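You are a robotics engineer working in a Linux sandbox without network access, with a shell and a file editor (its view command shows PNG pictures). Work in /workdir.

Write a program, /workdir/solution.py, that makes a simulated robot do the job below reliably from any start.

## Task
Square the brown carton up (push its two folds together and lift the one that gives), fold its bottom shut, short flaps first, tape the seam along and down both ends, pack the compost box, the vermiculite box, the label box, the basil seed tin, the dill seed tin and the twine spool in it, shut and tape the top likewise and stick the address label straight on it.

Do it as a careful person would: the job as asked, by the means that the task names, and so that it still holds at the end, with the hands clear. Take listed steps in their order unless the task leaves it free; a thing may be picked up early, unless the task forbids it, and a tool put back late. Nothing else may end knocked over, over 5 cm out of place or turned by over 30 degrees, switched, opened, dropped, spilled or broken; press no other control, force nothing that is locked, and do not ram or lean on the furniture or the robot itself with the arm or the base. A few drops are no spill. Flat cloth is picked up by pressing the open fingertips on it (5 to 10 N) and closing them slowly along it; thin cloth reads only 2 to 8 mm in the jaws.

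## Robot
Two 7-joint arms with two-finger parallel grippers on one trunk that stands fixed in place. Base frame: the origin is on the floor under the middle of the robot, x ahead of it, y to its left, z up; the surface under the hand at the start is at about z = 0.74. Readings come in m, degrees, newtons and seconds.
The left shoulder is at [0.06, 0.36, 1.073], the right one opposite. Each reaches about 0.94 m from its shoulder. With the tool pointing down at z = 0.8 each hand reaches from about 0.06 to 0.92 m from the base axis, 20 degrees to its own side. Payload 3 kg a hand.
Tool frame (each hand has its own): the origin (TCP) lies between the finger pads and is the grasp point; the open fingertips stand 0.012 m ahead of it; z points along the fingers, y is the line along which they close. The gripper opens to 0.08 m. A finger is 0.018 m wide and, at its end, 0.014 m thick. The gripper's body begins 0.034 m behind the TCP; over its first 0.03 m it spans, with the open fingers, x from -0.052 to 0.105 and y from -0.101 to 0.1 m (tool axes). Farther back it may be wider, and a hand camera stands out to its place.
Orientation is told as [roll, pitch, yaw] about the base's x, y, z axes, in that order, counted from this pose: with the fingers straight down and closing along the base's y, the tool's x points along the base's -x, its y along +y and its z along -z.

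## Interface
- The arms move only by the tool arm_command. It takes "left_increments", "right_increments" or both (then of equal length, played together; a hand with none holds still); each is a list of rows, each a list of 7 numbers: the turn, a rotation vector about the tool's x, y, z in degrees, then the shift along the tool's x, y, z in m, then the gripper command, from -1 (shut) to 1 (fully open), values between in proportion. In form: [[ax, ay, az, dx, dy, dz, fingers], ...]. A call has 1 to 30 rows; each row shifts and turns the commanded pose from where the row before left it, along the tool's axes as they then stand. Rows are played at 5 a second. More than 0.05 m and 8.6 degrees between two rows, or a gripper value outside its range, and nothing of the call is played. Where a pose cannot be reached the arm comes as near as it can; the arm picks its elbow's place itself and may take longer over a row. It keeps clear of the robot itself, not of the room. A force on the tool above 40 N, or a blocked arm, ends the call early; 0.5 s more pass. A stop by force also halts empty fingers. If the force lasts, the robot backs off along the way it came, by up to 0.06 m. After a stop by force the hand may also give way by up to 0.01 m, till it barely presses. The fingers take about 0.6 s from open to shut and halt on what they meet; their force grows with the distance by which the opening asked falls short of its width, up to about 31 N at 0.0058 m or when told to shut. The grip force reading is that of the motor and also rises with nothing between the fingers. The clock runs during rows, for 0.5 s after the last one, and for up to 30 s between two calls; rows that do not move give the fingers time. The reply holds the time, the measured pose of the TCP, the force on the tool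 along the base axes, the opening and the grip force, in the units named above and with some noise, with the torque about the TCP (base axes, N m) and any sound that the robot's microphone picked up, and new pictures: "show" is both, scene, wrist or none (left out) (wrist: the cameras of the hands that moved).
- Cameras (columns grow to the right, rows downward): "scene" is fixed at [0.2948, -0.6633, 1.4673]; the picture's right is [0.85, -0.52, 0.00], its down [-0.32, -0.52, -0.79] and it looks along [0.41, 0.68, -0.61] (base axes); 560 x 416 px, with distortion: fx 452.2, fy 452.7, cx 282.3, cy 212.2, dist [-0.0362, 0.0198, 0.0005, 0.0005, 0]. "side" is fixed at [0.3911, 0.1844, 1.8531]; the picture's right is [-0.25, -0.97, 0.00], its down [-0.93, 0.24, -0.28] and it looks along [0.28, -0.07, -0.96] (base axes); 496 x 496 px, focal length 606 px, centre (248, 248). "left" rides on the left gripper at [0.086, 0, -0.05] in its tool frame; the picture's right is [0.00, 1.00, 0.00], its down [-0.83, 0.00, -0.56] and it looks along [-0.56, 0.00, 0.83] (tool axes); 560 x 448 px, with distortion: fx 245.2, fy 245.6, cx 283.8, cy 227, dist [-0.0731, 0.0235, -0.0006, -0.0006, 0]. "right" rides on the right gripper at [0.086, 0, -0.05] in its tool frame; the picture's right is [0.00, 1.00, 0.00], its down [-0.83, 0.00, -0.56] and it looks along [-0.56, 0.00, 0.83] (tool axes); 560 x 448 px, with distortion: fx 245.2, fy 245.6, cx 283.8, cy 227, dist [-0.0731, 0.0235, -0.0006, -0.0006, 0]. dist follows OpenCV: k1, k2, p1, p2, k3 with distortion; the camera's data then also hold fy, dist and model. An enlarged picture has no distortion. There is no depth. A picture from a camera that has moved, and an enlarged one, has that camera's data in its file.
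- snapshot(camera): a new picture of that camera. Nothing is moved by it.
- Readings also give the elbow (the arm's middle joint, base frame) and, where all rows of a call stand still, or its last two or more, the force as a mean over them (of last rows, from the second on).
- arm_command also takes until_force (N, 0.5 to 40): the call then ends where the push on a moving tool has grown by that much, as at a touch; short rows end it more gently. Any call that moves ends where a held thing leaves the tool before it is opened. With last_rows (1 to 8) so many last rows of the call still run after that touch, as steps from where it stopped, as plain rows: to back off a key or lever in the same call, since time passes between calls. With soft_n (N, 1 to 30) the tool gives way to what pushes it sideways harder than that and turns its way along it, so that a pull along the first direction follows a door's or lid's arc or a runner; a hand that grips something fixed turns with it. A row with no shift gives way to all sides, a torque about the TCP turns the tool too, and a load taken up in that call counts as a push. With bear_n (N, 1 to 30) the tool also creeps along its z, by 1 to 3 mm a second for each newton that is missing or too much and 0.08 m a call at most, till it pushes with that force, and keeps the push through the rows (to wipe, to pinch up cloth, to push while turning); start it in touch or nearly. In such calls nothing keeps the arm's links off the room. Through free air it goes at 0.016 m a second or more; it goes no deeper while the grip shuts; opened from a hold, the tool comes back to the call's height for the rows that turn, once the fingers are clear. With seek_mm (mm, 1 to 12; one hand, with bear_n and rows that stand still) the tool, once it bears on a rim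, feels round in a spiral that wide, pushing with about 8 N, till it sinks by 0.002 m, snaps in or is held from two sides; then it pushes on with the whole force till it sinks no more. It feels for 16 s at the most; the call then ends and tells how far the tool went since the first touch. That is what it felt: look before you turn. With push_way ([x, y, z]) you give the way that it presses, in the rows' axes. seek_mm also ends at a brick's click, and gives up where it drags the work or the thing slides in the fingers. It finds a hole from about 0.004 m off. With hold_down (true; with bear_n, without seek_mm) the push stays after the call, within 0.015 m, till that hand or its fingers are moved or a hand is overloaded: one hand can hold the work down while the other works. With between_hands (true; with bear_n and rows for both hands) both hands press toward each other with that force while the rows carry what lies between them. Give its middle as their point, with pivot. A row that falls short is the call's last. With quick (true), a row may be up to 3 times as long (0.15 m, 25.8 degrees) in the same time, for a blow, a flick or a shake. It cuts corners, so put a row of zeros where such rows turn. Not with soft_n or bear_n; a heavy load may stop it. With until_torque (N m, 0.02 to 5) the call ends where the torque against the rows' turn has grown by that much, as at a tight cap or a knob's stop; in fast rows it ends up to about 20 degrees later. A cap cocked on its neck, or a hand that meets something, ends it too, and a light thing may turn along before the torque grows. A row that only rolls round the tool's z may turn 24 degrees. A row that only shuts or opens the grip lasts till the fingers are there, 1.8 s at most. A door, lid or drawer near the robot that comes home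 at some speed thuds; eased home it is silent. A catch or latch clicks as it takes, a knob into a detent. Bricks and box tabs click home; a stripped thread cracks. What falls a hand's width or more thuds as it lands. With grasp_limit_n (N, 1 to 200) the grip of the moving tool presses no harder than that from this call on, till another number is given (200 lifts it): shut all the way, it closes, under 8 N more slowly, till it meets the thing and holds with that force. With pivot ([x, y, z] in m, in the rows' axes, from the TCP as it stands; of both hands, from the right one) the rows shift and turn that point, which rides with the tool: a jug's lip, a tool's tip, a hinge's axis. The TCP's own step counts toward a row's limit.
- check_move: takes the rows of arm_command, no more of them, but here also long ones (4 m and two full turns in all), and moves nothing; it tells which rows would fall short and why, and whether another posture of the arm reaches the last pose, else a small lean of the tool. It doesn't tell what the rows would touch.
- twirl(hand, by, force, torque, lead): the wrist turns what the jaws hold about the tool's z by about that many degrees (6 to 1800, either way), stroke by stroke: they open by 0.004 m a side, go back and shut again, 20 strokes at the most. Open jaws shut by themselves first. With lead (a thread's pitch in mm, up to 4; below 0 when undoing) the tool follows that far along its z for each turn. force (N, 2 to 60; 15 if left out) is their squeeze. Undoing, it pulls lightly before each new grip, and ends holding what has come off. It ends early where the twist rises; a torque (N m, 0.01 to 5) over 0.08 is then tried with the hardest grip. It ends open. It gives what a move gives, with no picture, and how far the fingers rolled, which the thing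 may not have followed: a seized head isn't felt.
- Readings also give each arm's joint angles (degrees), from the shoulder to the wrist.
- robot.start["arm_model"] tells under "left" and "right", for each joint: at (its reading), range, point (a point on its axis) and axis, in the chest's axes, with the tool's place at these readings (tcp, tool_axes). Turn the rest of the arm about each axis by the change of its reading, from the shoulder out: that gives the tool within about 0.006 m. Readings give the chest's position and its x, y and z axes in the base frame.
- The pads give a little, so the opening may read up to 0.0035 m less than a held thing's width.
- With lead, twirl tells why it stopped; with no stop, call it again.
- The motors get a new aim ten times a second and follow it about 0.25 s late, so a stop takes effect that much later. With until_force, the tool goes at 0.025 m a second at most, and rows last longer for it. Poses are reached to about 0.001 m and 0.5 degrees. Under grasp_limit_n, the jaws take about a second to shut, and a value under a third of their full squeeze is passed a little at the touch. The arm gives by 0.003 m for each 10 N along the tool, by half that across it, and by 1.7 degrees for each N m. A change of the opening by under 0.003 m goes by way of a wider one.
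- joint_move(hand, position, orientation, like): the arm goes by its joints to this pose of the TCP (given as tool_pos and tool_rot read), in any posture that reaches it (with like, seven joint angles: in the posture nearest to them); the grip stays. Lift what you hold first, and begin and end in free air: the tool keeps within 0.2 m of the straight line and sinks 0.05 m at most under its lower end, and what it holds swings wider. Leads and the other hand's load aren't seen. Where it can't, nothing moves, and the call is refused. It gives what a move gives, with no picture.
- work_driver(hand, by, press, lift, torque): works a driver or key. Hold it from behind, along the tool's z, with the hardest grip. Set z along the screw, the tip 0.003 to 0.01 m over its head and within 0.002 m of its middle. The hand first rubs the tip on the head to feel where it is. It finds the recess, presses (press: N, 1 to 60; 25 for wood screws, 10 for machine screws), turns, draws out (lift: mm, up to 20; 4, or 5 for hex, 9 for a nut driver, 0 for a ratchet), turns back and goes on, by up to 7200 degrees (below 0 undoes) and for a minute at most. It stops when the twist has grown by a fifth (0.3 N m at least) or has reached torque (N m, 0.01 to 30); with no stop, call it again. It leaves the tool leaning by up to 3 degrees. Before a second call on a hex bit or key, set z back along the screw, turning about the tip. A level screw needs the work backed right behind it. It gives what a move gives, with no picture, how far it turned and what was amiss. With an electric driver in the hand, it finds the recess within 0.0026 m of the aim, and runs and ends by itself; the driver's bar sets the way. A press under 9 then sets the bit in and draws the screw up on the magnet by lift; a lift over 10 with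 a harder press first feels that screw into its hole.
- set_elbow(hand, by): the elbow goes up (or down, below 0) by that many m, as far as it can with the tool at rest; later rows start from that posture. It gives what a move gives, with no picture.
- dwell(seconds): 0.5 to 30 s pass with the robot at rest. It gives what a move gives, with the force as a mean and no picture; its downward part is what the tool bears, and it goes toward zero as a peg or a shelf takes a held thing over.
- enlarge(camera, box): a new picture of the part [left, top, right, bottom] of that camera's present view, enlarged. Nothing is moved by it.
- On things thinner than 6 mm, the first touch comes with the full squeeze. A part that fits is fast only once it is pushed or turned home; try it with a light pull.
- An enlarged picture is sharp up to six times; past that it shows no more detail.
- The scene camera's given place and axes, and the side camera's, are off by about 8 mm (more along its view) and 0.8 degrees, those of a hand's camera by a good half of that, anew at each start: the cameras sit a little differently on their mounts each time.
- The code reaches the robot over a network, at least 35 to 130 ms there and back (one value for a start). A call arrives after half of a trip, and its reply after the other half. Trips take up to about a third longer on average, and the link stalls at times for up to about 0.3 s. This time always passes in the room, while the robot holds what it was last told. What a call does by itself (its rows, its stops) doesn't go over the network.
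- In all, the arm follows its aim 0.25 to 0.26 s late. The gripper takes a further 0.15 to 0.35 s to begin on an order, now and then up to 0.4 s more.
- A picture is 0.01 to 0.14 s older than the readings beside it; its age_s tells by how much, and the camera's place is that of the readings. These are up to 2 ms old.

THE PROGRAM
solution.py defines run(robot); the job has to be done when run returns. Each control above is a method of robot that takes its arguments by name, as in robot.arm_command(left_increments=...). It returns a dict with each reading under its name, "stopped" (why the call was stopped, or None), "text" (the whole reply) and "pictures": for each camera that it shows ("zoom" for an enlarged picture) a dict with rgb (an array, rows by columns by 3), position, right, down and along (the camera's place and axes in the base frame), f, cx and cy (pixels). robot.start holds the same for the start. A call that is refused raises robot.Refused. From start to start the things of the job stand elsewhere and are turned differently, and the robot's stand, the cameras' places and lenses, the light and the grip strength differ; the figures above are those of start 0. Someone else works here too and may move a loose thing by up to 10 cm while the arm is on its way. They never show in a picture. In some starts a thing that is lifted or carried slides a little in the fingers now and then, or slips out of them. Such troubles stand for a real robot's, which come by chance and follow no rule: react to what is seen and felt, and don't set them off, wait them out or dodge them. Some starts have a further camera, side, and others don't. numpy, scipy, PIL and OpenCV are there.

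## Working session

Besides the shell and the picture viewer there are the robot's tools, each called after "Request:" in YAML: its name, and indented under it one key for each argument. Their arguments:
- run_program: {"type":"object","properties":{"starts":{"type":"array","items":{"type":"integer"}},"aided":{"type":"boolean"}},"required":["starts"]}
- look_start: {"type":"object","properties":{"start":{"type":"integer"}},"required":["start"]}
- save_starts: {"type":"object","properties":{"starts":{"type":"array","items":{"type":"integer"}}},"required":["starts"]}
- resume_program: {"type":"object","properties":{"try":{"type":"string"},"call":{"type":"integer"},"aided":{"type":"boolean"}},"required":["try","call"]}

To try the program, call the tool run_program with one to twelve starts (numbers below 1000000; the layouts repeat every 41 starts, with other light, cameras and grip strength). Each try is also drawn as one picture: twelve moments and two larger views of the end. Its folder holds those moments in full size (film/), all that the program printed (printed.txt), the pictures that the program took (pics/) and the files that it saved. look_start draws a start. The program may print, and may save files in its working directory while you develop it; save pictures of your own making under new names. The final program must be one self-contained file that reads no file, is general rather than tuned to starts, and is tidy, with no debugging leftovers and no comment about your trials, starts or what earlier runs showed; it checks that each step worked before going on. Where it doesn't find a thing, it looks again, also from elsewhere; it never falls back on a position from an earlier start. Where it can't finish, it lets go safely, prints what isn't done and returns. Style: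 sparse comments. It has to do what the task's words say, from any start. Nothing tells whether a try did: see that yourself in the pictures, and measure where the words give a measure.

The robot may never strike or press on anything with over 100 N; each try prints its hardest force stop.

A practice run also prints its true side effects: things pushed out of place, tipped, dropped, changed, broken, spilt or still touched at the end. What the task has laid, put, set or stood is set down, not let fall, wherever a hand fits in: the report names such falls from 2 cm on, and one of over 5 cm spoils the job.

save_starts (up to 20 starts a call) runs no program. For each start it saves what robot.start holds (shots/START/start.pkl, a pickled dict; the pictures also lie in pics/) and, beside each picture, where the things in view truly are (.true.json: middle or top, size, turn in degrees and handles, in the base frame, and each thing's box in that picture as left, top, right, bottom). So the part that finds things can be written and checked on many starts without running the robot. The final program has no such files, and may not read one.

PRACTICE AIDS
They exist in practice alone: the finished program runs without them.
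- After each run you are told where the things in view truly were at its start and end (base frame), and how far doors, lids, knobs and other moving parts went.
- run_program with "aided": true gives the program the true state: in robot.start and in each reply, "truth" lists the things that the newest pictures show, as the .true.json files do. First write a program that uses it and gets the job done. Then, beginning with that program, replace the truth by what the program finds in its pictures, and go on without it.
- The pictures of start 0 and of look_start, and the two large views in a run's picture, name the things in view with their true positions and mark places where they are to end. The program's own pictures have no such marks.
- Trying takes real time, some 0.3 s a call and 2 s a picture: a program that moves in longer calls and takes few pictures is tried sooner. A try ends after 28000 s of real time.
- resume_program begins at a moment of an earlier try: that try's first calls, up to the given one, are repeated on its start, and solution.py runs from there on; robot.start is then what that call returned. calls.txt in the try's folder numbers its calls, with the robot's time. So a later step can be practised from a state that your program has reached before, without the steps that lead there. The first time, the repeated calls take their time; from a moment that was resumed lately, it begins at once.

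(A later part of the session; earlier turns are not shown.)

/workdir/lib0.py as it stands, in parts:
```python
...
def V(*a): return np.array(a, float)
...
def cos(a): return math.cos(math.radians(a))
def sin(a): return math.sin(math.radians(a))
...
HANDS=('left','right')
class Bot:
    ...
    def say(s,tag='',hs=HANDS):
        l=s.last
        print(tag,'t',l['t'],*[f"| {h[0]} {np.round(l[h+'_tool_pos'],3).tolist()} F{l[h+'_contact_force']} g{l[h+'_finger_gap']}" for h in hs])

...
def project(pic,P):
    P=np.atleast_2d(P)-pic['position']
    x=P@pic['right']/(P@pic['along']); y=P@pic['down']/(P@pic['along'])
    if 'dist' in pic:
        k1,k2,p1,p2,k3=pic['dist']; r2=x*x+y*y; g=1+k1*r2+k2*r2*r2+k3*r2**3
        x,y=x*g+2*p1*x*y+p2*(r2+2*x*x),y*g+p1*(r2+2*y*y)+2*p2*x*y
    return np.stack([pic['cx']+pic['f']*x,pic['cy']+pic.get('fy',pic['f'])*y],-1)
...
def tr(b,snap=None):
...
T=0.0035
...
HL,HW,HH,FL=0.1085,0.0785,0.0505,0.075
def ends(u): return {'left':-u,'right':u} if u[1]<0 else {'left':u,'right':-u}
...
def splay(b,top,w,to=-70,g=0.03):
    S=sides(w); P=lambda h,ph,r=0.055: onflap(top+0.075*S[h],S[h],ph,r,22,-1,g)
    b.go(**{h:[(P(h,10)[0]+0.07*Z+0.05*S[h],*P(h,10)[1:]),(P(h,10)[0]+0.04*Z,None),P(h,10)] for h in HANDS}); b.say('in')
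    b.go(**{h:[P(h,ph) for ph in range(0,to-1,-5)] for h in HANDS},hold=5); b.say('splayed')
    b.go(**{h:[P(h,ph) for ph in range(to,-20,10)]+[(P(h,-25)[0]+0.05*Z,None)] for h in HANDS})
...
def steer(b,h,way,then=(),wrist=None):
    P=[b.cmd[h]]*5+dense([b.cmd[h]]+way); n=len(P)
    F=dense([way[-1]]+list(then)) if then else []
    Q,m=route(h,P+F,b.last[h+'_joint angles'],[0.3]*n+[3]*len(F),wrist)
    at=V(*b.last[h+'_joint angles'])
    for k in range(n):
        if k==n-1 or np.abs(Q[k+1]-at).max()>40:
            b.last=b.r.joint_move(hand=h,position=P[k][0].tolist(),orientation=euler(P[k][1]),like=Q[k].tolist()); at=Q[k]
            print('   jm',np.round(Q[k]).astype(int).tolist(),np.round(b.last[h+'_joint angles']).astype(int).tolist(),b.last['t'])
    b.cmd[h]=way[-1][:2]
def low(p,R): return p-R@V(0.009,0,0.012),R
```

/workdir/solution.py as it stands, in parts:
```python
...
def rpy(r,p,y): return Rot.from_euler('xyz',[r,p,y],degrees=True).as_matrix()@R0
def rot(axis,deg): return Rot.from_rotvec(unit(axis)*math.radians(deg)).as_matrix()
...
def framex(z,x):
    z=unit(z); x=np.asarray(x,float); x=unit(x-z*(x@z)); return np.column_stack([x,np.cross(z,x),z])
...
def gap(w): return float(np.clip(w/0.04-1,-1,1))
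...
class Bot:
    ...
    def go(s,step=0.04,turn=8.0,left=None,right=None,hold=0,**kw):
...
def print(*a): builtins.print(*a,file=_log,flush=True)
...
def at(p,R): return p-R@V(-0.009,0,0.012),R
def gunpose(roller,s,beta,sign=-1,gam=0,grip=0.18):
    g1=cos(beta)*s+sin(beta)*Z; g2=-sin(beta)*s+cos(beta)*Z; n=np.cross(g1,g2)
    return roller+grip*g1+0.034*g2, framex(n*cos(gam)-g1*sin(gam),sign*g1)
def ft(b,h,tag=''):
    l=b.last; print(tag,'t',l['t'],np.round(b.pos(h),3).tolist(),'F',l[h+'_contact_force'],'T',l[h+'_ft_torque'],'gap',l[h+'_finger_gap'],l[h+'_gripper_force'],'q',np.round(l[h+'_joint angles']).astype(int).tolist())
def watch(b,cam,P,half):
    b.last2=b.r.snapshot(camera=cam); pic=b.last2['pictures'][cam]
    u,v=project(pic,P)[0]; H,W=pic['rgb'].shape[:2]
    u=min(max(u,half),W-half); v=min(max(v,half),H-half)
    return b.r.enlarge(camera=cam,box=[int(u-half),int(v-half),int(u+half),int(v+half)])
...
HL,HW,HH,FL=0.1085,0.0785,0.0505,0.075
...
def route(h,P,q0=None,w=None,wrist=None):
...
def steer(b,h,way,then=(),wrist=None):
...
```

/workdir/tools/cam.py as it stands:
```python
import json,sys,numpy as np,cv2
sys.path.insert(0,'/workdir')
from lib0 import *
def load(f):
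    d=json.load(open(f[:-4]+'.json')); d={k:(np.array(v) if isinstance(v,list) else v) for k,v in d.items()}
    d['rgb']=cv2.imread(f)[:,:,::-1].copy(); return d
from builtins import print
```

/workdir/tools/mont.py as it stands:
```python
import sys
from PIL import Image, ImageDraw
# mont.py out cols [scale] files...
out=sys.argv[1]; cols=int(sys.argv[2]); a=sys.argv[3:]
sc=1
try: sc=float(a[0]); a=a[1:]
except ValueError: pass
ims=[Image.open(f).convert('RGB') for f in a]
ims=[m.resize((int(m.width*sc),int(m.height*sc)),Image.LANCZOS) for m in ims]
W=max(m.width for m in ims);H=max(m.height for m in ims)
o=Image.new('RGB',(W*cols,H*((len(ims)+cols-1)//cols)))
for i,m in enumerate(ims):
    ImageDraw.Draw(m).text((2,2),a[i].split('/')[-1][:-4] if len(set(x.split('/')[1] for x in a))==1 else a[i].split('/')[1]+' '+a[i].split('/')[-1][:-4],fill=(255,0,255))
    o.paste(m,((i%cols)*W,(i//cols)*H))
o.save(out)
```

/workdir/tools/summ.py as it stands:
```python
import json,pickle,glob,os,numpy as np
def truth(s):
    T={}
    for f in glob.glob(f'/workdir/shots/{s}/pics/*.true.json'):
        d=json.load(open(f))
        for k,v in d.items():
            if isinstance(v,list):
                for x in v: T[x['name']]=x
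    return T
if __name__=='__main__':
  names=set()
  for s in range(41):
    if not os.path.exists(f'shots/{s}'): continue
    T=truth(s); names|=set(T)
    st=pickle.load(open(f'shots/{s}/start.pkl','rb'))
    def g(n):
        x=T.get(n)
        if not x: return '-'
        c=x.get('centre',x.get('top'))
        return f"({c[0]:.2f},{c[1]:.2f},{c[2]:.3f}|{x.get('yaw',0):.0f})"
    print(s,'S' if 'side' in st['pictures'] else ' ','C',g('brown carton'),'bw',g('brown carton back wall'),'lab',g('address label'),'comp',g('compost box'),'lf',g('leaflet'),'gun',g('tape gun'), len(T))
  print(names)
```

View /workdir/tmp/a.png

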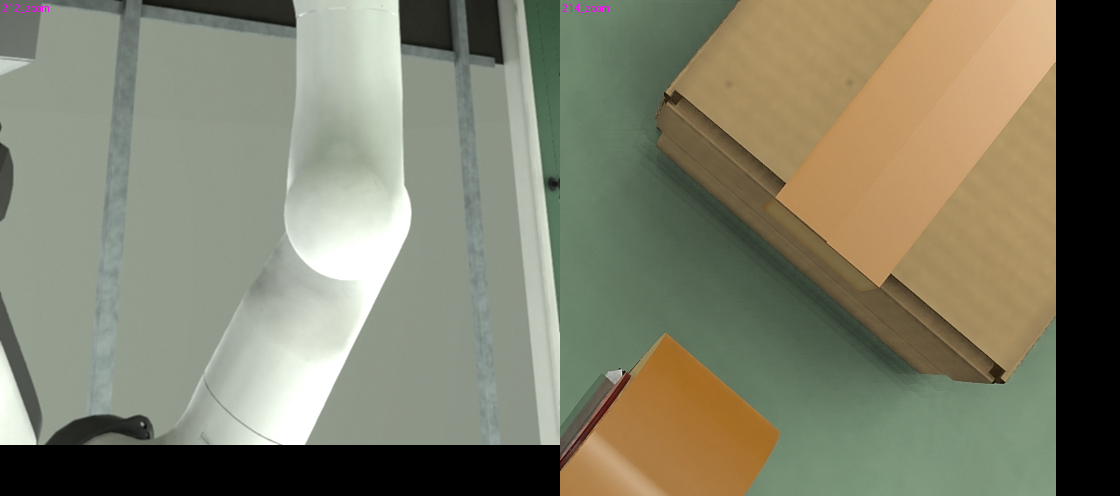

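```bash
cd /workdir
cat > tmp/x.py <<'E'
import sys; sys.path.insert(0,'/workdir/tools')
from cam import *
ims=[]
for f,O,yaw,off in (('runs/033_start0/pics/214_zoom.png',V(.462,-.002,.866),-55,None),('runs/032_start0/pics/215_zoom.png',V(.486,-.023,.866),-47,None)):
    p=load(f); im=cv2.resize(p['rgb'][:,:,::-1],None,fx=2,fy=2,interpolation=cv2.INTER_CUBIC)
    s=-V(cos(yaw),sin(yaw),0); n=np.cross(s,Z); E2=O+.0545*Z+.1085*s
    for z in (0,.02,.04,.06,.1):
        for w in (-.024,.024):
            q=project(p,E2-z*Z+w*n)[0]*2; cv2.circle(im,tuple(q.astype(int)),2,(255,0,0),-1)
    q=project(p,E2)[0].astype(int)*2; ims.append(cv2.resize(im[max(0,q[1]-170):q[1]+190,max(0,q[0]-200):q[0]+200],(800,720)))
cv2.imwrite('tmp/a.png',np.hstack(ims))
E
python3 tmp/x.py
```

```text
(no output)
```

View /workdir/tmp/a.png

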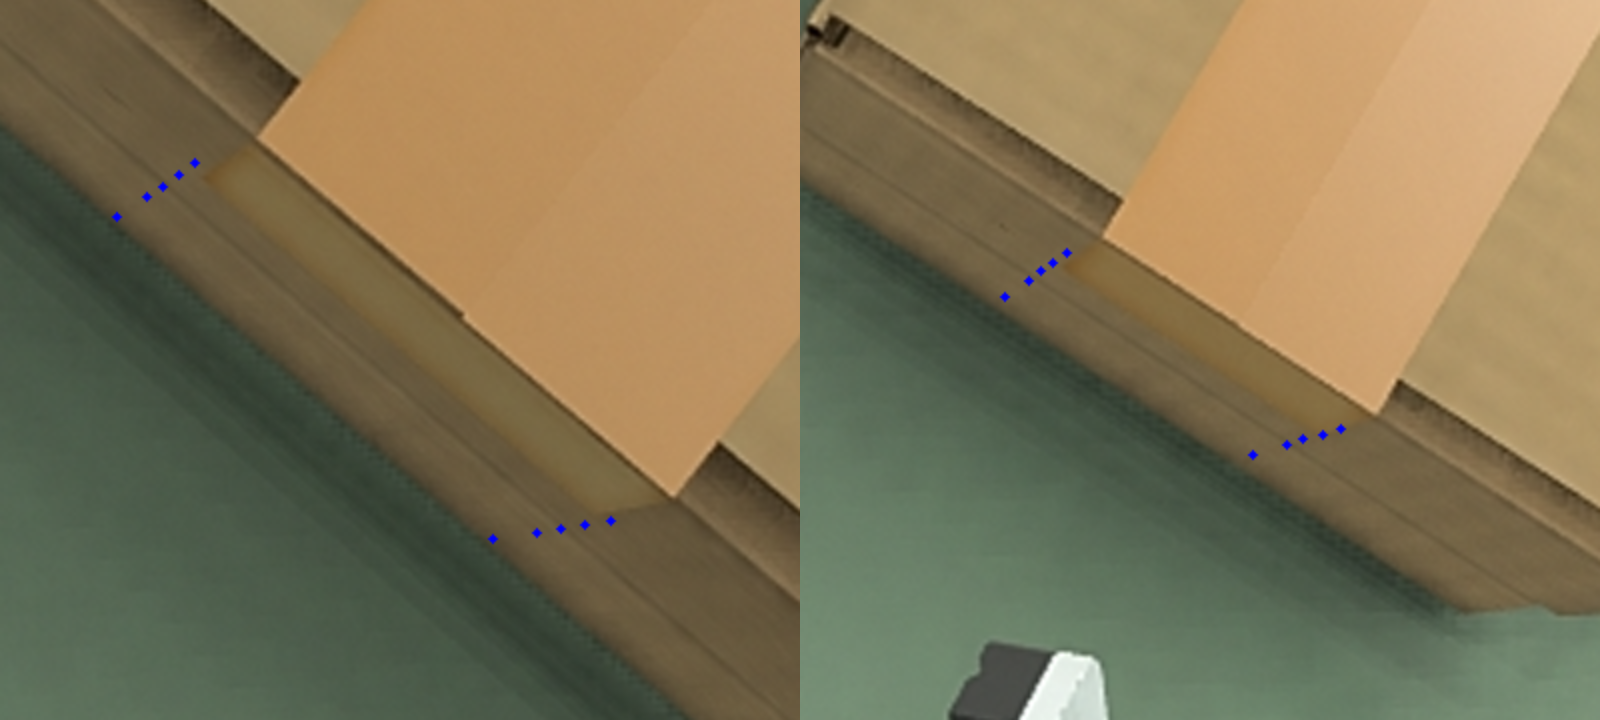

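```bash
cd /workdir; ls runs/004_start1/pics runs/005_start0/pics runs/006_start0/pics | grep png | tr '\n' ' '; sed -n '/^def run/,$p' runs/005_start0/solution.py | head -40; python3 tools/mont.py tmp/a.png 6 0.45 runs/005_start0/pics/*.png
```

```text
000_left.png 000_right.png 000_scene.png 000_side.png 000_left.png 000_right.png 000_scene.png 000_side.png 001_zoom.png 002_zoom.png 003_zoom.png 004_zoom.png 005_zoom.png 006_zoom.png 007_right.png 007_scene.png 008_right.png 009_right.png 010_right.png 000_left.png 000_right.png 000_scene.png 000_side.png 001_right.png 002_zoom.png 003_right.png 004_zoom.png 005_right.png 007_zoom.png 008_right.png 009_zoom.png 010_right.png 011_zoom.png 012_right.png 014_zoom.png def run(robot):
    b=Bot(robot)
    r=robot.enlarge(camera='side',box=[140,0,410,200]); print(r['text'])
    print(r.keys())
    r=robot.enlarge(camera='side',box=[150,25,280,125])
    r=robot.enlarge(camera='side',box=[270,10,400,110])
    r=robot.enlarge(camera='side',box=[160,95,290,195])
    r=robot.enlarge(camera='side',box=[270,75,400,175])
    r=robot.enlarge(camera='side',box=[385,50,475,140])
    b.go(right=[(V(0.62,-0.42,1.0),rpy(0,34,0))],show='both'); b.say(); print(b.last['text'])
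    print(b.last.get('truth'))
    b.go(right=[(V(0.55,-0.45,0.95),rpy(0,0,0))],show='wrist'); b.say()
    b.go(right=[(V(0.52,-0.45,0.86),rpy(0,-25,0))],show='wrist'); b.say()
    b.go(right=[(V(0.76,-0.3,0.90),rpy(0,-10,0))],show='wrist'); b.say()
```

View /workdir/tmp/a.png

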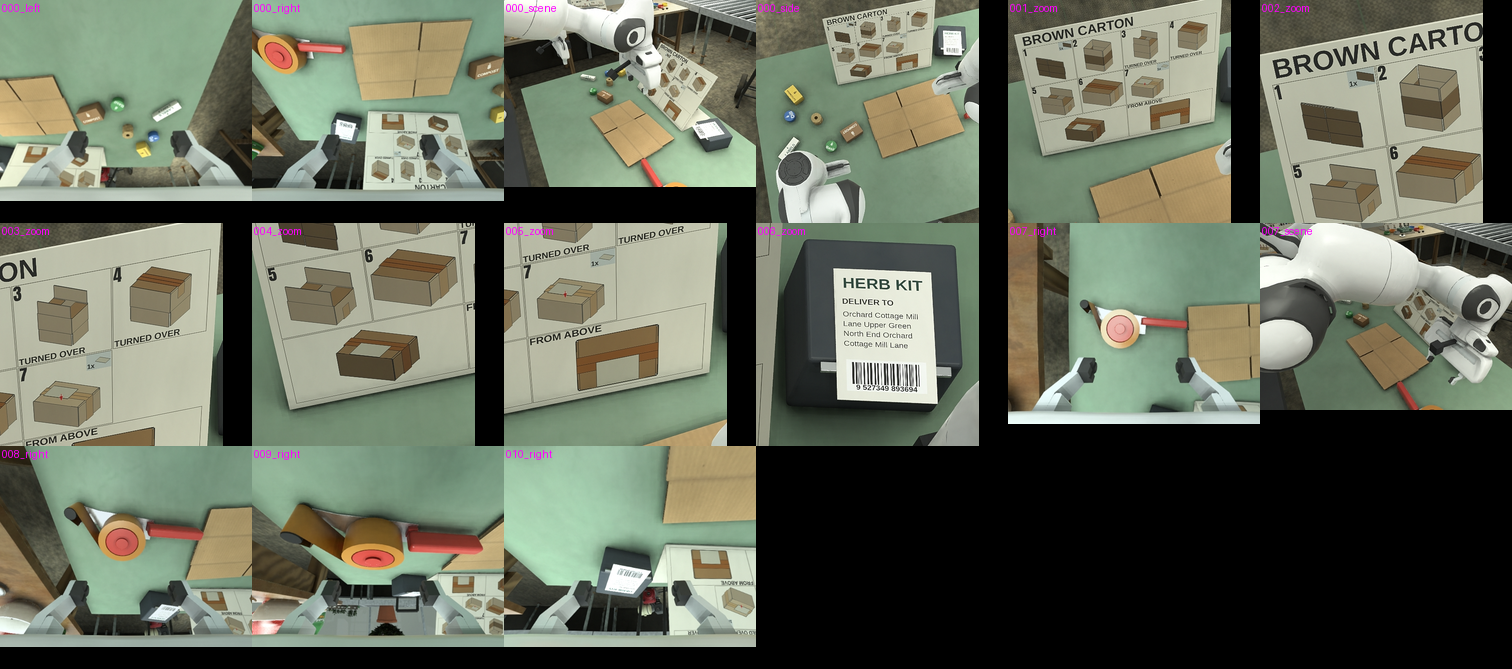

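```bash
cd /workdir; python3 tools/mont.py tmp/a.png 3 runs/005_start0/pics/005_zoom.png runs/005_start0/pics/004_zoom.png runs/006_start0/pics/002_zoom.png runs/006_start0/pics/004_zoom.png runs/006_start0/pics/007_zoom.png runs/006_start0/pics/014_zoom.png; grep -h -o '"name": "[^"]*"' shots/*/pics/*.true.json | sort | uniq -c
```

```text
    184 "name": "address label"
    184 "name": "basil seed tin"
    136 "name": "brown carton back bottom flap"
    172 "name": "brown carton back top flap"
    172 "name": "brown carton back wall"
    104 "name": "brown carton front bottom flap"
    156 "name": "brown carton front top flap"
    184 "name": "brown carton inside"
    104 "name": "brown carton left bottom flap"
    100 "name": "brown carton left top flap"
    152 "name": "brown carton left wall"
     36 "name": "brown carton right bottom flap"
     36 "name": "brown carton right top flap"
     40 "name": "brown carton right wall"
    160 "name": "brown carton"
    184 "name": "compost box"
    184 "name": "dill seed tin"
    184 "name": "label box"
     32 "name": "label feeder"
     40 "name": "leaflet"
     32 "name": "red tape gun"
    184 "name": "twine spool"
    184 "name": "vermiculite box"
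```

View /workdir/tmp/a.png

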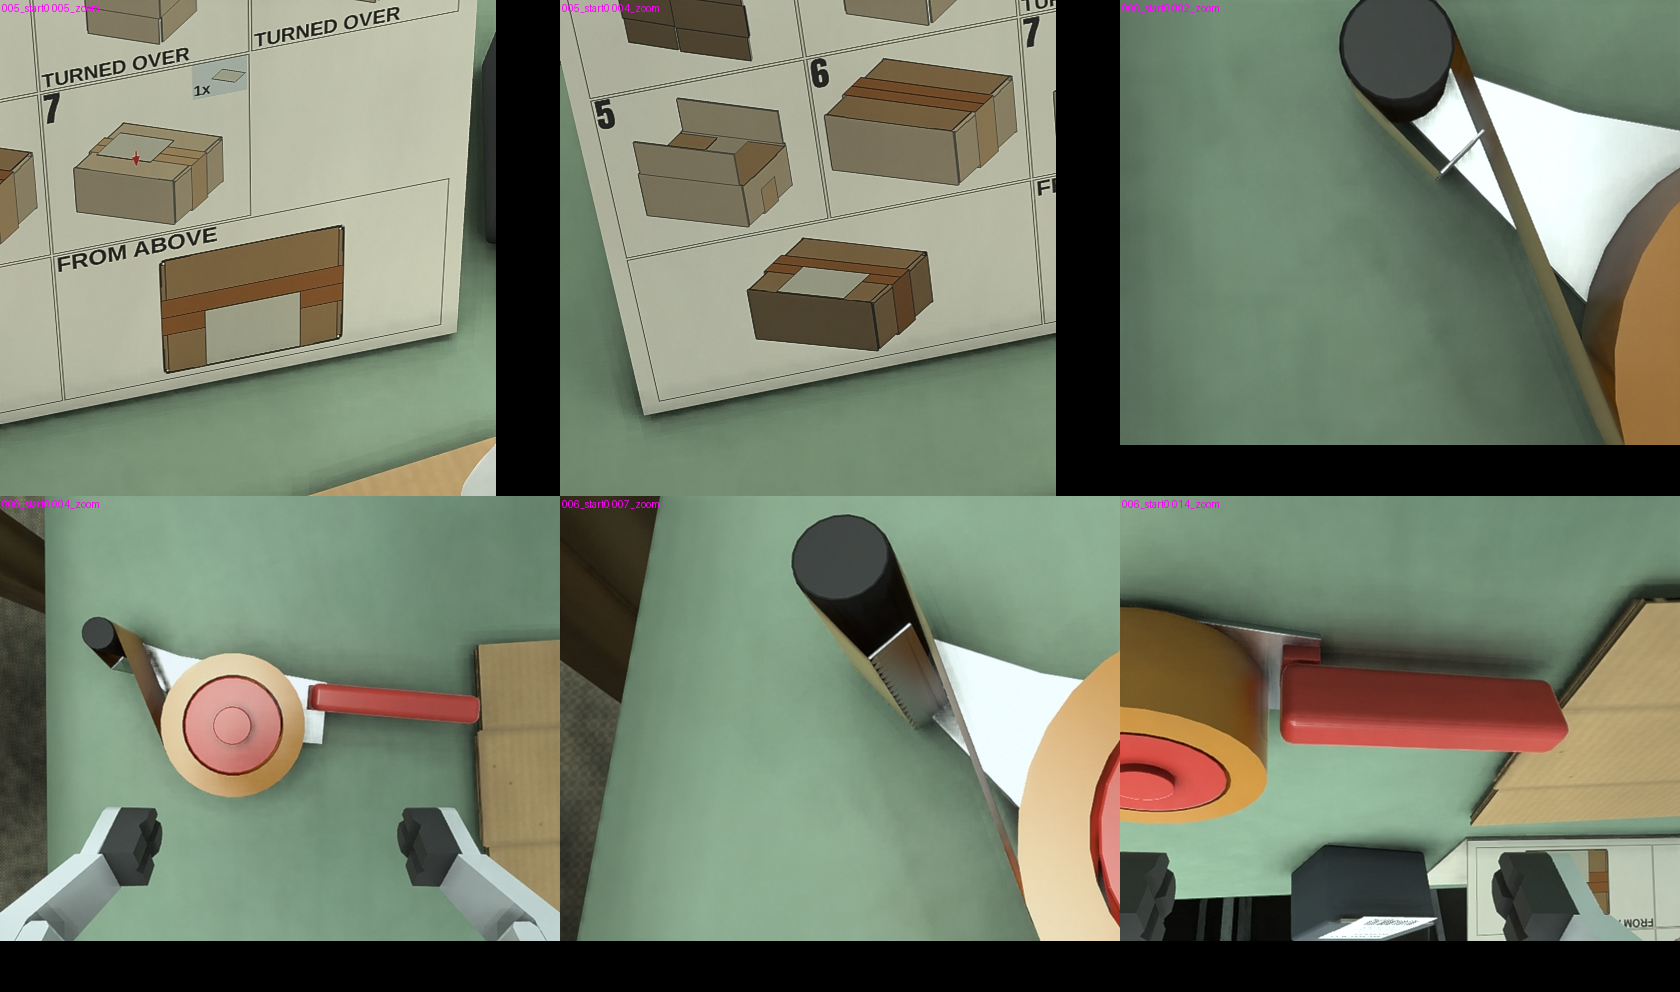

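```bash
cd /workdir
sed -n 150,162p runs/033_start0/calls.txt; sed -n '/^def run/,$p' runs/018_start0/solution.py; cat > exp.py <<'E'
def run(robot):
    b=Bot(robot); h='right'; gam=25
    O=V(0.462,-0.002,0.866); u=V(cos(-55),sin(-55),0); s=-u; n=np.cross(s,Z)
    G=lambda p,t: gunpose(p,s,90-t,-1,gam)
    top=O+0.0545*Z; E1=top-0.1085*s; E2=top+0.1085*s
    b.go(left=[(b.cmd['left'][0]+0.03*Z,None)],step=0.01)
    b.go(left=[(b.cmd['left'][0]+0.12*Z+0.06*n,None),(V(.55,.4,1.1),rpy(0,0,-90))])
    b.go(right=[G(E2+0.03*s+0.03*Z,41),G(top+0.07*Z-0.03*n,10)],step=0.03); ft(b,h,'up')
    g1=V(0.087,0.996,0); P=V(0.576,-0.332,0.772)-0.053*g1
    R=framex(-Z*cos(gam)-g1*sin(gam),-g1)
    steer(b,h,[G(E1-0.1*s+0.07*Z,-10),(P+0.3*Z,R)],[(P,R)])
    b.go(right=[(P+0.01*Z,R)]); b.go(right=[(P-0.004*Z,R)],until_force=3,step=0.003); ft(b,h,'down')
    b.go(right=[(None,None,gap(.06))],hold=3); b.go(right=[(P+0.25*Z,None)]); watch(b,'right',P-0.18*g1,60)
    Rc=np.column_stack([u,-Z,np.cross(u,-Z)])
    print(Rc)
E
cat > tmp/x.py <<'E'
import sys,time; sys.path.insert(0,'/workdir/tools')
from kin import *
np.set_printoptions(linewidth=200,suppress=True)
def poses(O,yaw0,yaw1,z0,z1,mid,a,sgn):
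    out={}
    for h,sg in (('left',-1),('right',1)):
        P=[]
        for t in np.linspace(0,1,13):
            yw=yaw0+(yaw1-yaw0)*t; u=V(cos(yw),sin(yw),0); e=rot(u,sgn*90*(t-mid))@Z
            R=framex(-e*sin(a)-sg*u*cos(a),sg*u)
            P.append(at(V(O[0],O[1],z0+(z1-z0)*t+.03*sin(180*t))+sg*u*HL,R))
        Q,m=route(h,P); out[h]=(-1,0) if Q is None else (round(m.min()),np.round(Q[[0,-1],4]).tolist(),np.round(Q[[0,-1],5]).tolist())
    return out
for O in (V(.46,0),V(.38,-.03)):
  for y0,y1,z0,z1 in ((-50,-90,.866,.83),(-50,-50,.866,.83),(-90,-50,.83,.81),(-50,-50,.83,.81),(-90,-90,.83,.81)):
    for sgn in (1,-1):
      for mid in (.3,.5,.7):
        print(O,y0,y1,z0,'sgn',sgn,mid,poses(O,y0,y1,z0,z1,mid,47,sgn))
E
python3 tmp/x.py | awk '{print}' | cut -c1-170
```

```text
150 334.2 s arm_command
151 336.1 s arm_command
152 337.3 s arm_command
153 339.1 s arm_command
154 341.0 s arm_command
155 342.0 s arm_command
156 346.0 s arm_command
157 347.7 s arm_command
158 349.3 s arm_command
159 350.9 s arm_command
160 352.6 s arm_command
161 354.2 s arm_command
162 355.8 s arm_command
def run(robot):
    b=Bot(robot)
    b.go(left=[(b.pos('left')+0.01*Y+0.02*Z,None)],right=[(b.pos('right')-0.02*Y+0.04*Z,None)])
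    square(b,V(0.426,0.003,0.74),-Y)
    robot.dwell(seconds=2); T=tr(b,'side')
    f,u=front(T); O=f*V(1,1,0)+Z*(0.74+HW); Rc=np.column_stack([u,np.cross(Z,u),Z])
    b.go(right=[(b.pos('right')-0.12*Y+0.03*Z,None)])
    O=V(0.46,0.0,0.74+HH+FL)
    Rc=carry(b,f*V(1,1,0)+Z*(0.74+HW),Rc,-90,O,yaw=35,mid=0.15)
    robot.dwell(seconds=2); T=tr(b,'side')
    for k,x in T.items():
        if 'carton' in k: print(k,x.get('centre'),x.get('pivot'),x.get('now'))
    u,v,w=Rc.T
    splay(b,O+0.051*Z,w); tr(b,'side')
    fold(b,O+0.047*Z,u,0.105,-10,126,20,0.04,wait=6,dbg='side'); robot.dwell(seconds=2); tr(b,'side')
[0.46 0.  ] -50 -90 0.866 sgn 1 0.3 {'left': (0, [119.0, 152.0], [48.0, 53.0]), 'right': (3, [5.0, 152.0], [80.0, 42.0])}
[0.46 0.  ] -50 -90 0.866 sgn 1 0.5 {'left': (13, [102.0, 151.0], [39.0, 66.0]), 'right': (13, [53.0, 151.0], [118.0, 66.0])}
[0.46 0.  ] -50 -90 0.866 sgn 1 0.7 {'left': (24, [115.0, 140.0], [102.0, 81.0]), 'right': (28, [37.0, 130.0], [125.0, 60.0])}
[0.46 0.  ] -50 -90 0.866 sgn -1 0.3 {'left': (14, [150.0, 74.0], [30.0, 112.0]), 'right': (52, [16.0, 41.0], [29.0, 77.0])}
[0.46 0.  ] -50 -90 0.866 sgn -1 0.5 {'left': (13, [149.0, 79.0], [19.0, 101.0]), 'right': (36, [7.0, 38.0], [16.0, 59.0])}
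[0.46 0.  ] -50 -90 0.866 sgn -1 0.7 {'left': (9, [-136.0, -42.0], [84.0, 42.0]), 'right': (20, [3.0, 44.0], [10.0, 43.0])}
[0.46 0.  ] -50 -50 0.866 sgn 1 0.3 {'left': (17, [-130.0, -140.0], [9.0, 89.0]), 'right': (20, [18.0, 14.0], [82.0, 10.0])}
[0.46 0.  ] -50 -50 0.866 sgn 1 0.5 {'left': (18, [-125.0, -144.0], [-12.0, 69.0]), 'right': (34, [14.0, 11.0], [99.0, 15.0])}
[0.46 0.  ] -50 -50 0.866 sgn 1 0.7 {'left': (9, [-146.0, -151.0], [-24.0, 54.0]), 'right': (30, [18.0, 21.0], [119.0, 28.0])}
[0.46 0.  ] -50 -50 0.866 sgn -1 0.3 {'left': (10, [-144.0, -151.0], [48.0, -23.0]), 'right': (28, [21.0, 6.0], [30.0, 115.0])}
[0.46 0.  ] -50 -50 0.866 sgn -1 0.5 {'left': (17, [-137.0, -118.0], [58.0, -8.0]), 'right': (39, [16.0, 12.0], [17.0, 97.0])}
[0.46 0.  ] -50 -50 0.866 sgn -1 0.7 {'left': (15, [-134.0, -134.0], [81.0, 12.0]), 'right': (22, [11.0, 16.0], [10.0, 79.0])}
[0.46 0.  ] -90 -50 0.83 sgn 1 0.3 {'left': (2, [-46.0, -140.0], [44.0, 90.0]), 'right': (18, [49.0, 15.0], [46.0, 10.0])}
[0.46 0.  ] -90 -50 0.83 sgn 1 0.5 {'left': (6, [-25.0, -147.0], [54.0, 72.0]), 'right': (30, [42.0, 4.0], [62.0, 14.0])}
[0.46 0.  ] -90 -50 0.83 sgn 1 0.7 {'left': (8, [106.0, 155.0], [149.0, 37.0]), 'right': (46, [45.0, 14.0], [80.0, 25.0])}
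[0.46 0.  ] -90 -50 0.83 sgn -1 0.3 {'left': (24, [140.0, 118.0], [81.0, 103.0]), 'right': (25, [133.0, 29.0], [68.0, 120.0])}
[0.46 0.  ] -90 -50 0.83 sgn -1 0.5 {'left': (13, [150.0, 118.0], [65.0, 76.0]), 'right': (13, [150.0, 45.0], [65.0, 109.0])}
[0.46 0.  ] -90 -50 0.83 sgn -1 0.7 {'left': (0, [152.0, 130.0], [54.0, 64.0]), 'right': (4, [152.0, 5.0], [42.0, 76.0])}
[0.46 0.  ] -50 -50 0.83 sgn 1 0.3 {'left': (16, [-133.0, -143.0], [13.0, 93.0]), 'right': (18, [20.0, 15.0], [80.0, 10.0])}
[0.46 0.  ] -50 -50 0.83 sgn 1 0.5 {'left': (14, [-123.0, -146.0], [-9.0, 70.0]), 'right': (32, [16.0, 12.0], [98.0, 14.0])}
[0.46 0.  ] -50 -50 0.83 sgn 1 0.7 {'left': (8, [119.0, 156.0], [105.0, 36.0]), 'right': (28, [15.0, 18.0], [117.0, 26.0])}
[0.46 0.  ] -50 -50 0.83 sgn -1 0.3 {'left': (12, [152.0, 123.0], [37.0, 109.0]), 'right': (26, [21.0, 9.0], [28.0, 115.0])}
[0.46 0.  ] -50 -50 0.83 sgn -1 0.5 {'left': (15, [-144.0, -126.0], [69.0, -8.0]), 'right': (35, [15.0, 15.0], [15.0, 96.0])}
[0.46 0.  ] -50 -50 0.83 sgn -1 0.7 {'left': (16, [-140.0, -137.0], [89.0, 12.0]), 'right': (20, [14.0, 14.0], [10.0, 77.0])}
[0.46 0.  ] -90 -90 0.83 sgn 1 0.3 {'left': (1, [6.0, 150.0], [33.0, 52.0]), 'right': (1, [6.0, 150.0], [33.0, 52.0])}
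[0.46 0.  ] -90 -90 0.83 sgn 1 0.5 {'left': (11, [101.0, 153.0], [131.0, 67.0]), 'right': (11, [101.0, 153.0], [131.0, 67.0])}
[0.46 0.  ] -90 -90 0.83 sgn 1 0.7 {'left': (22, [66.0, 136.0], [102.0, 71.0]), 'right': (22, [66.0, 136.0], [102.0, 71.0])}
[0.46 0.  ] -90 -90 0.83 sgn -1 0.3 {'left': (30, [134.0, 72.0], [71.0, 107.0]), 'right': (30, [134.0, 72.0], [71.0, 107.0])}
[0.46 0.  ] -90 -90 0.83 sgn -1 0.5 {'left': (13, [151.0, 67.0], [66.0, 83.0]), 'right': (13, [151.0, 67.0], [66.0, 83.0])}
[0.46 0.  ] -90 -90 0.83 sgn -1 0.7 {'left': (0, [151.0, 3.0], [50.0, 31.0]), 'right': (0, [151.0, 3.0], [50.0, 31.0])}
[ 0.38 -0.03] -50 -90 0.866 sgn 1 0.3 {'left': (-1, 0), 'right': (0, [-16.0, -153.0], [73.0, 67.0])}
[ 0.38 -0.03] -50 -90 0.866 sgn 1 0.5 {'left': (2, [131.0, 162.0], [10.0, 57.0]), 'right': (7, [51.0, 156.0], [113.0, 68.0])}
[ 0.38 -0.03] -50 -90 0.866 sgn 1 0.7 {'left': (17, [-115.0, -146.0], [-8.0, 26.0]), 'right': (16, [41.0, 132.0], [120.0, 50.0])}
[ 0.38 -0.03] -50 -90 0.866 sgn -1 0.3 {'left': (12, [145.0, 101.0], [17.0, 143.0]), 'right': (39, [-20.0, 22.0], [24.0, 62.0])}
[ 0.38 -0.03] -50 -90 0.866 sgn -1 0.5 {'left': (13, [136.0, 78.0], [5.0, 88.0]), 'right': (28, [-30.0, 16.0], [13.0, 46.0])}
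[ 0.38 -0.03] -50 -90 0.866 sgn -1 0.7 {'left': (12, [134.0, 95.0], [-12.0, 92.0]), 'right': (23, [10.0, 48.0], [6.0, 39.0])}
[ 0.38 -0.03] -50 -50 0.866 sgn 1 0.3 {'left': (14, [135.0, 130.0], [39.0, -12.0]), 'right': (18, [11.0, -4.0], [72.0, 5.0])}
[ 0.38 -0.03] -50 -50 0.866 sgn 1 0.5 {'left': (13, [121.0, 143.0], [51.0, 5.0]), 'right': (31, [7.0, -11.0], [88.0, 9.0])}
[ 0.38 -0.03] -50 -50 0.866 sgn 1 0.7 {'left': (13, [-138.0, -139.0], [-9.0, 59.0]), 'right': (43, [12.0, 16.0], [104.0, 20.0])}
[ 0.38 -0.03] -50 -50 0.866 sgn -1 0.3 {'left': (12, [-132.0, -140.0], [47.0, -10.0]), 'right': (41, [17.0, 9.0], [24.0, 101.0])}
[ 0.38 -0.03] -50 -50 0.866 sgn -1 0.5 {'left': (15, [136.0, 122.0], [5.0, 39.0]), 'right': (33, [-9.0, 1.0], [11.0, 85.0])}
[ 0.38 -0.03] -50 -50 0.866 sgn -1 0.7 {'left': (15, [131.0, 140.0], [-12.0, 51.0]), 'right': (21, [-6.0, 4.0], [6.0, 68.0])}
[ 0.38 -0.03] -90 -50 0.83 sgn 1 0.3 {'left': (6, [95.0, 138.0], [92.0, -12.0]), 'right': (19, [52.0, 8.0], [42.0, 5.0])}
[ 0.38 -0.03] -90 -50 0.83 sgn 1 0.5 {'left': (9, [102.0, 146.0], [127.0, 5.0]), 'right': (33, [40.0, 7.0], [55.0, 8.0])}
[ 0.38 -0.03] -90 -50 0.83 sgn 1 0.7 {'left': (10, [79.0, 148.0], [109.0, 24.0]), 'right': (39, [29.0, -15.0], [65.0, 19.0])}
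[ 0.38 -0.03] -90 -50 0.83 sgn -1 0.3 {'left': (12, [-148.0, -117.0], [25.0, -9.0]), 'right': (14, [134.0, 33.0], [60.0, 110.0])}
[ 0.38 -0.03] -90 -50 0.83 sgn -1 0.5 {'left': (2, [162.0, 127.0], [57.0, 21.0]), 'right': (7, [156.0, 42.0], [68.0, 99.0])}
[ 0.38 -0.03] -90 -50 0.83 sgn -1 0.7 {'left': (-1, 0), 'right': (1, [-153.0, -21.0], [67.0, 70.0])}
[ 0.38 -0.03] -50 -50 0.83 sgn 1 0.3 {'left': (14, [140.0, 130.0], [53.0, -13.0]), 'right': (17, [12.0, 0.0], [69.0, 5.0])}
[ 0.38 -0.03] -50 -50 0.83 sgn 1 0.5 {'left': (14, [122.0, 146.0], [35.0, 5.0]), 'right': (32, [8.0, 3.0], [85.0, 8.0])}
[ 0.38 -0.03] -50 -50 0.83 sgn 1 0.7 {'left': (14, [-140.0, -143.0], [-10.0, 63.0]), 'right': (45, [13.0, 18.0], [102.0, 19.0])}
[ 0.38 -0.03] -50 -50 0.83 sgn -1 0.3 {'left': (14, [145.0, 105.0], [24.0, 45.0]), 'right': (43, [16.0, 8.0], [20.0, 100.0])}
[ 0.38 -0.03] -50 -50 0.83 sgn -1 0.5 {'left': (14, [143.0, 132.0], [5.0, 74.0]), 'right': (35, [6.0, 7.0], [9.0, 84.0])}
[ 0.38 -0.03] -50 -50 0.83 sgn -1 0.7 {'left': (13, [133.0, 144.0], [-12.0, 60.0]), 'right': (18, [-8.0, 7.0], [5.0, 66.0])}
[ 0.38 -0.03] -90 -90 0.83 sgn 1 0.3 {'left': (2, [-20.0, 157.0], [22.0, 57.0]), 'right': (0, [-46.0, -152.0], [38.0, 69.0])}
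[ 0.38 -0.03] -90 -90 0.83 sgn 1 0.5 {'left': (3, [-6.0, 161.0], [38.0, 45.0]), 'right': (6, [87.0, 158.0], [117.0, 70.0])}
[ 0.38 -0.03] -90 -90 0.83 sgn 1 0.7 {'left': (16, [79.0, 148.0], [109.0, 68.0]), 'right': (17, [-9.0, -143.0], [59.0, 21.0])}
[ 0.38 -0.03] -90 -90 0.83 sgn -1 0.3 {'left': (18, [145.0, 75.0], [67.0, 102.0]), 'right': (15, [132.0, 71.0], [54.0, 107.0])}
[ 0.38 -0.03] -90 -90 0.83 sgn -1 0.5 {'left': (2, [162.0, 93.0], [57.0, 110.0]), 'right': (7, [156.0, 38.0], [68.0, 52.0])}
[ 0.38 -0.03] -90 -90 0.83 sgn -1 0.7 {'left': (1, [159.0, -23.0], [55.0, 21.0]), 'right': (0, [147.0, -18.0], [53.0, 27.0])}
```

```bash
cd /workdir; cat > tmp/x.py <<'E'
import sys; sys.path.insert(0,'/workdir/tools')
from summ import truth
import numpy as np, cv2
S=190
def one(s):
    im=np.full((int(1.4*S),int(1.05*S),3),255,np.uint8); px=lambda p:(int(p[0]*S),int((0.65-p[1])*S))
    cv2.rectangle(im,(0,0),(im.shape[1]-1,im.shape[0]-1),(0,0,0)); cv2.putText(im,str(s),(4,16),0,.5,(0,0,0))
    cv2.line(im,px((.45,.65)),px((.45,-.75)),(210,210,210)); cv2.line(im,px((0,0)),px((1.1,0)),(210,210,210))
    for y in(.36,-.36): cv2.circle(im,px((.06,y)),4,(0,0,0),-1)
    for n,x in truth(s).items():
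        if 'size' not in x or 'centre' not in x: continue
        c=np.array(x['centre'][:2]); a=np.radians(x['yaw']); u=np.array([np.cos(a),np.sin(a)]); v=np.array([-u[1],u[0]]); L,W=x['size'][:2]
        col=(0,140,0)
        if n=='brown carton': c=c+0.075*u; L,W=.36,.25; col=(120,200,240)
        if 'gun' in n: col=(0,0,255)
        if 'address' in n: col=(200,0,0)
        if 'leaflet' in n: col=(130,130,130)
        if 'feeder' in n: continue
        cv2.fillPoly(im,[np.array([px(c+i*L/2*u+j*W/2*v) for i,j in((1,1),(1,-1),(-1,-1),(-1,1))])],col)
        if n=='brown carton': cv2.arrowedLine(im,px(c),px(c+.15*u),(0,0,0))
    return im
ims=[one(s) for s in range(41)]; ims+=[ims[0]*0]*4
cv2.imwrite('tmp/a.png',np.vstack([np.hstack(ims[i:i+9]) for i in range(0,45,9)]))
E
python3 tmp/x.py
```

```text
(no output)
```

View /workdir/tmp/a.png

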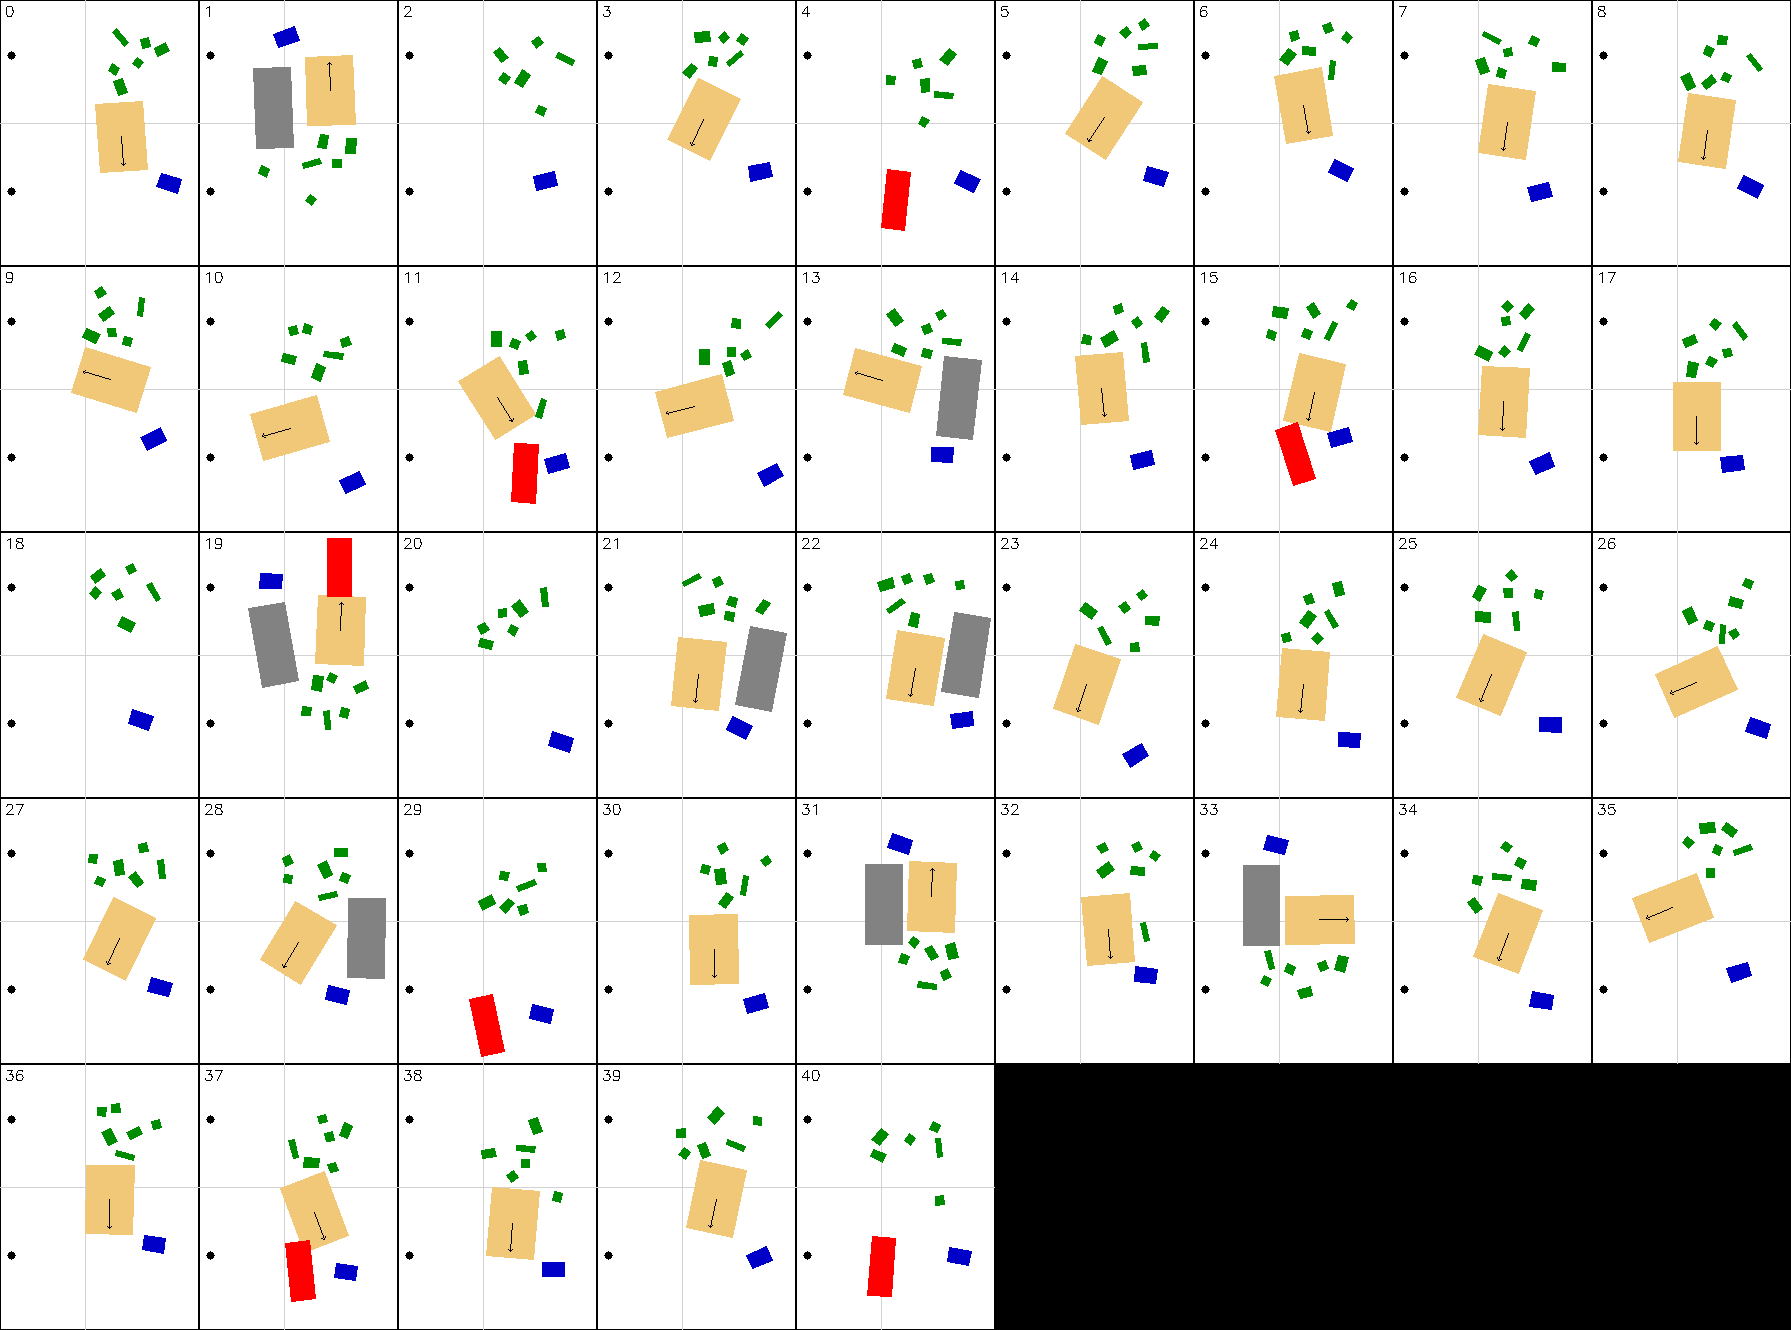

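```bash
cd /workdir; cat >> lib0.py <<'E'
def carry(b,O,Rc,ang,O2,yaw=0,off=V(0,0,0),a=42,g=0.05,mid=0.5,sq=0.0035,floor=None):
    u=Rc[:,0]; e=Rc.T@rot(u,-ang*mid)@Z
    sg={h:np.sign(o@u) for h,o in ends(u).items()}
    def pose(h,O,Rc,d,up=0):
        out=sg[h]*X
        R=Rc@framex(-e*sin(a)-out*cos(a),out)
        return (*at(O+Rc@(off+out*(HL+d))+up*Z,R),gap(g))
    way={h:[] for h in HANDS}
    n=16
    for k in range(n+1):
        t=k/n; Rk=rot(Z,yaw*t)@rot(u,ang*t)@Rc
        low=abs(Rk[2,1])*(HH+FL if Rk[2,1]<0 or floor is None else floor)+abs(Rk[2,2])*HW
        Ok=O+(O2-O)*t; Ok[2]=0.74+low+0.015
        for h in HANDS: way[h].append(pose(h,Ok,Rk,-sq))
    for h in HANDS: steer(b,h,[pose(h,O,Rc,0.06,0.13)],[pose(h,O,Rc,0.03)]+way[h])
    b.go(**{h:[pose(h,O,Rc,0.05,0.02),pose(h,O,Rc,0.02)] for h in HANDS}); b.say('near')
    b.go(**{h:[pose(h,O,Rc,-sq)] for h in HANDS},step=0.006,hold=2); b.say('held')
    for k in (0,6,12):
        b.go(**{h:way[h][k:k+6] for h in HANDS},step=0.02)
        for h in HANDS: ft(b,h,'turn')
    b.go(**{h:[pose(h,O2,Rk,-sq)] for h in HANDS},step=0.005,hold=2); b.say('down')
    b.go(**{h:[pose(h,O2,Rk,0.01)] for h in HANDS},step=0.005)
    b.go(**{h:[pose(h,O2,Rk,0.03),pose(h,O2,Rk,0.04,0.15)] for h in HANDS})
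    return Rk
E
python3 - <<'E'
s=open('lib0.py').read()
s=s.replace("""            print('   jm',np.round(Q[k]).astype(int).tolist(),np.round(b.last[h+'_joint angles']).astype(int).tolist(),b.last['t'])
""","")
s=s.replace("    b.cmd[h]=way[-1][:2]\n","    b.cmd[h]=way[-1][:2]; print('   steer',h,np.round(b.last[h+'_joint angles']).astype(int).tolist(),'margin',round(m[:n].min()),round(m[n-1:].min()),b.last['t'])\n")
open('lib0.py','w').write(s)
s=open('exp.py').read().replace("    print(Rc)\n","""    O2=V(.46,-.04,.74+HW)
    Rc=carry(b,O,Rc,90,O2,yaw=-25,off=V(0,-.025,.03),a=55,g=.03,mid=.8); tr(b,'side')
    O3=V(.46,-.04,.74+.0545)
    Rc=carry(b,O2,Rc,90,O3,yaw=20,off=V(0,.01,.04),a=48,g=.03,mid=.8,floor=.0545); T=tr(b,'side')
    print(T['brown carton inside'])
    u,v,w=Rc.T
    splay(b,O3+0.051*Z,w,to=-135,g=0.03); tr(b,'side'); watch(b,'scene',O3,90)
""")
open('exp.py','w').write(s)
E
cat lib0.py exp.py > solution.py
```

```text
(no output)
```

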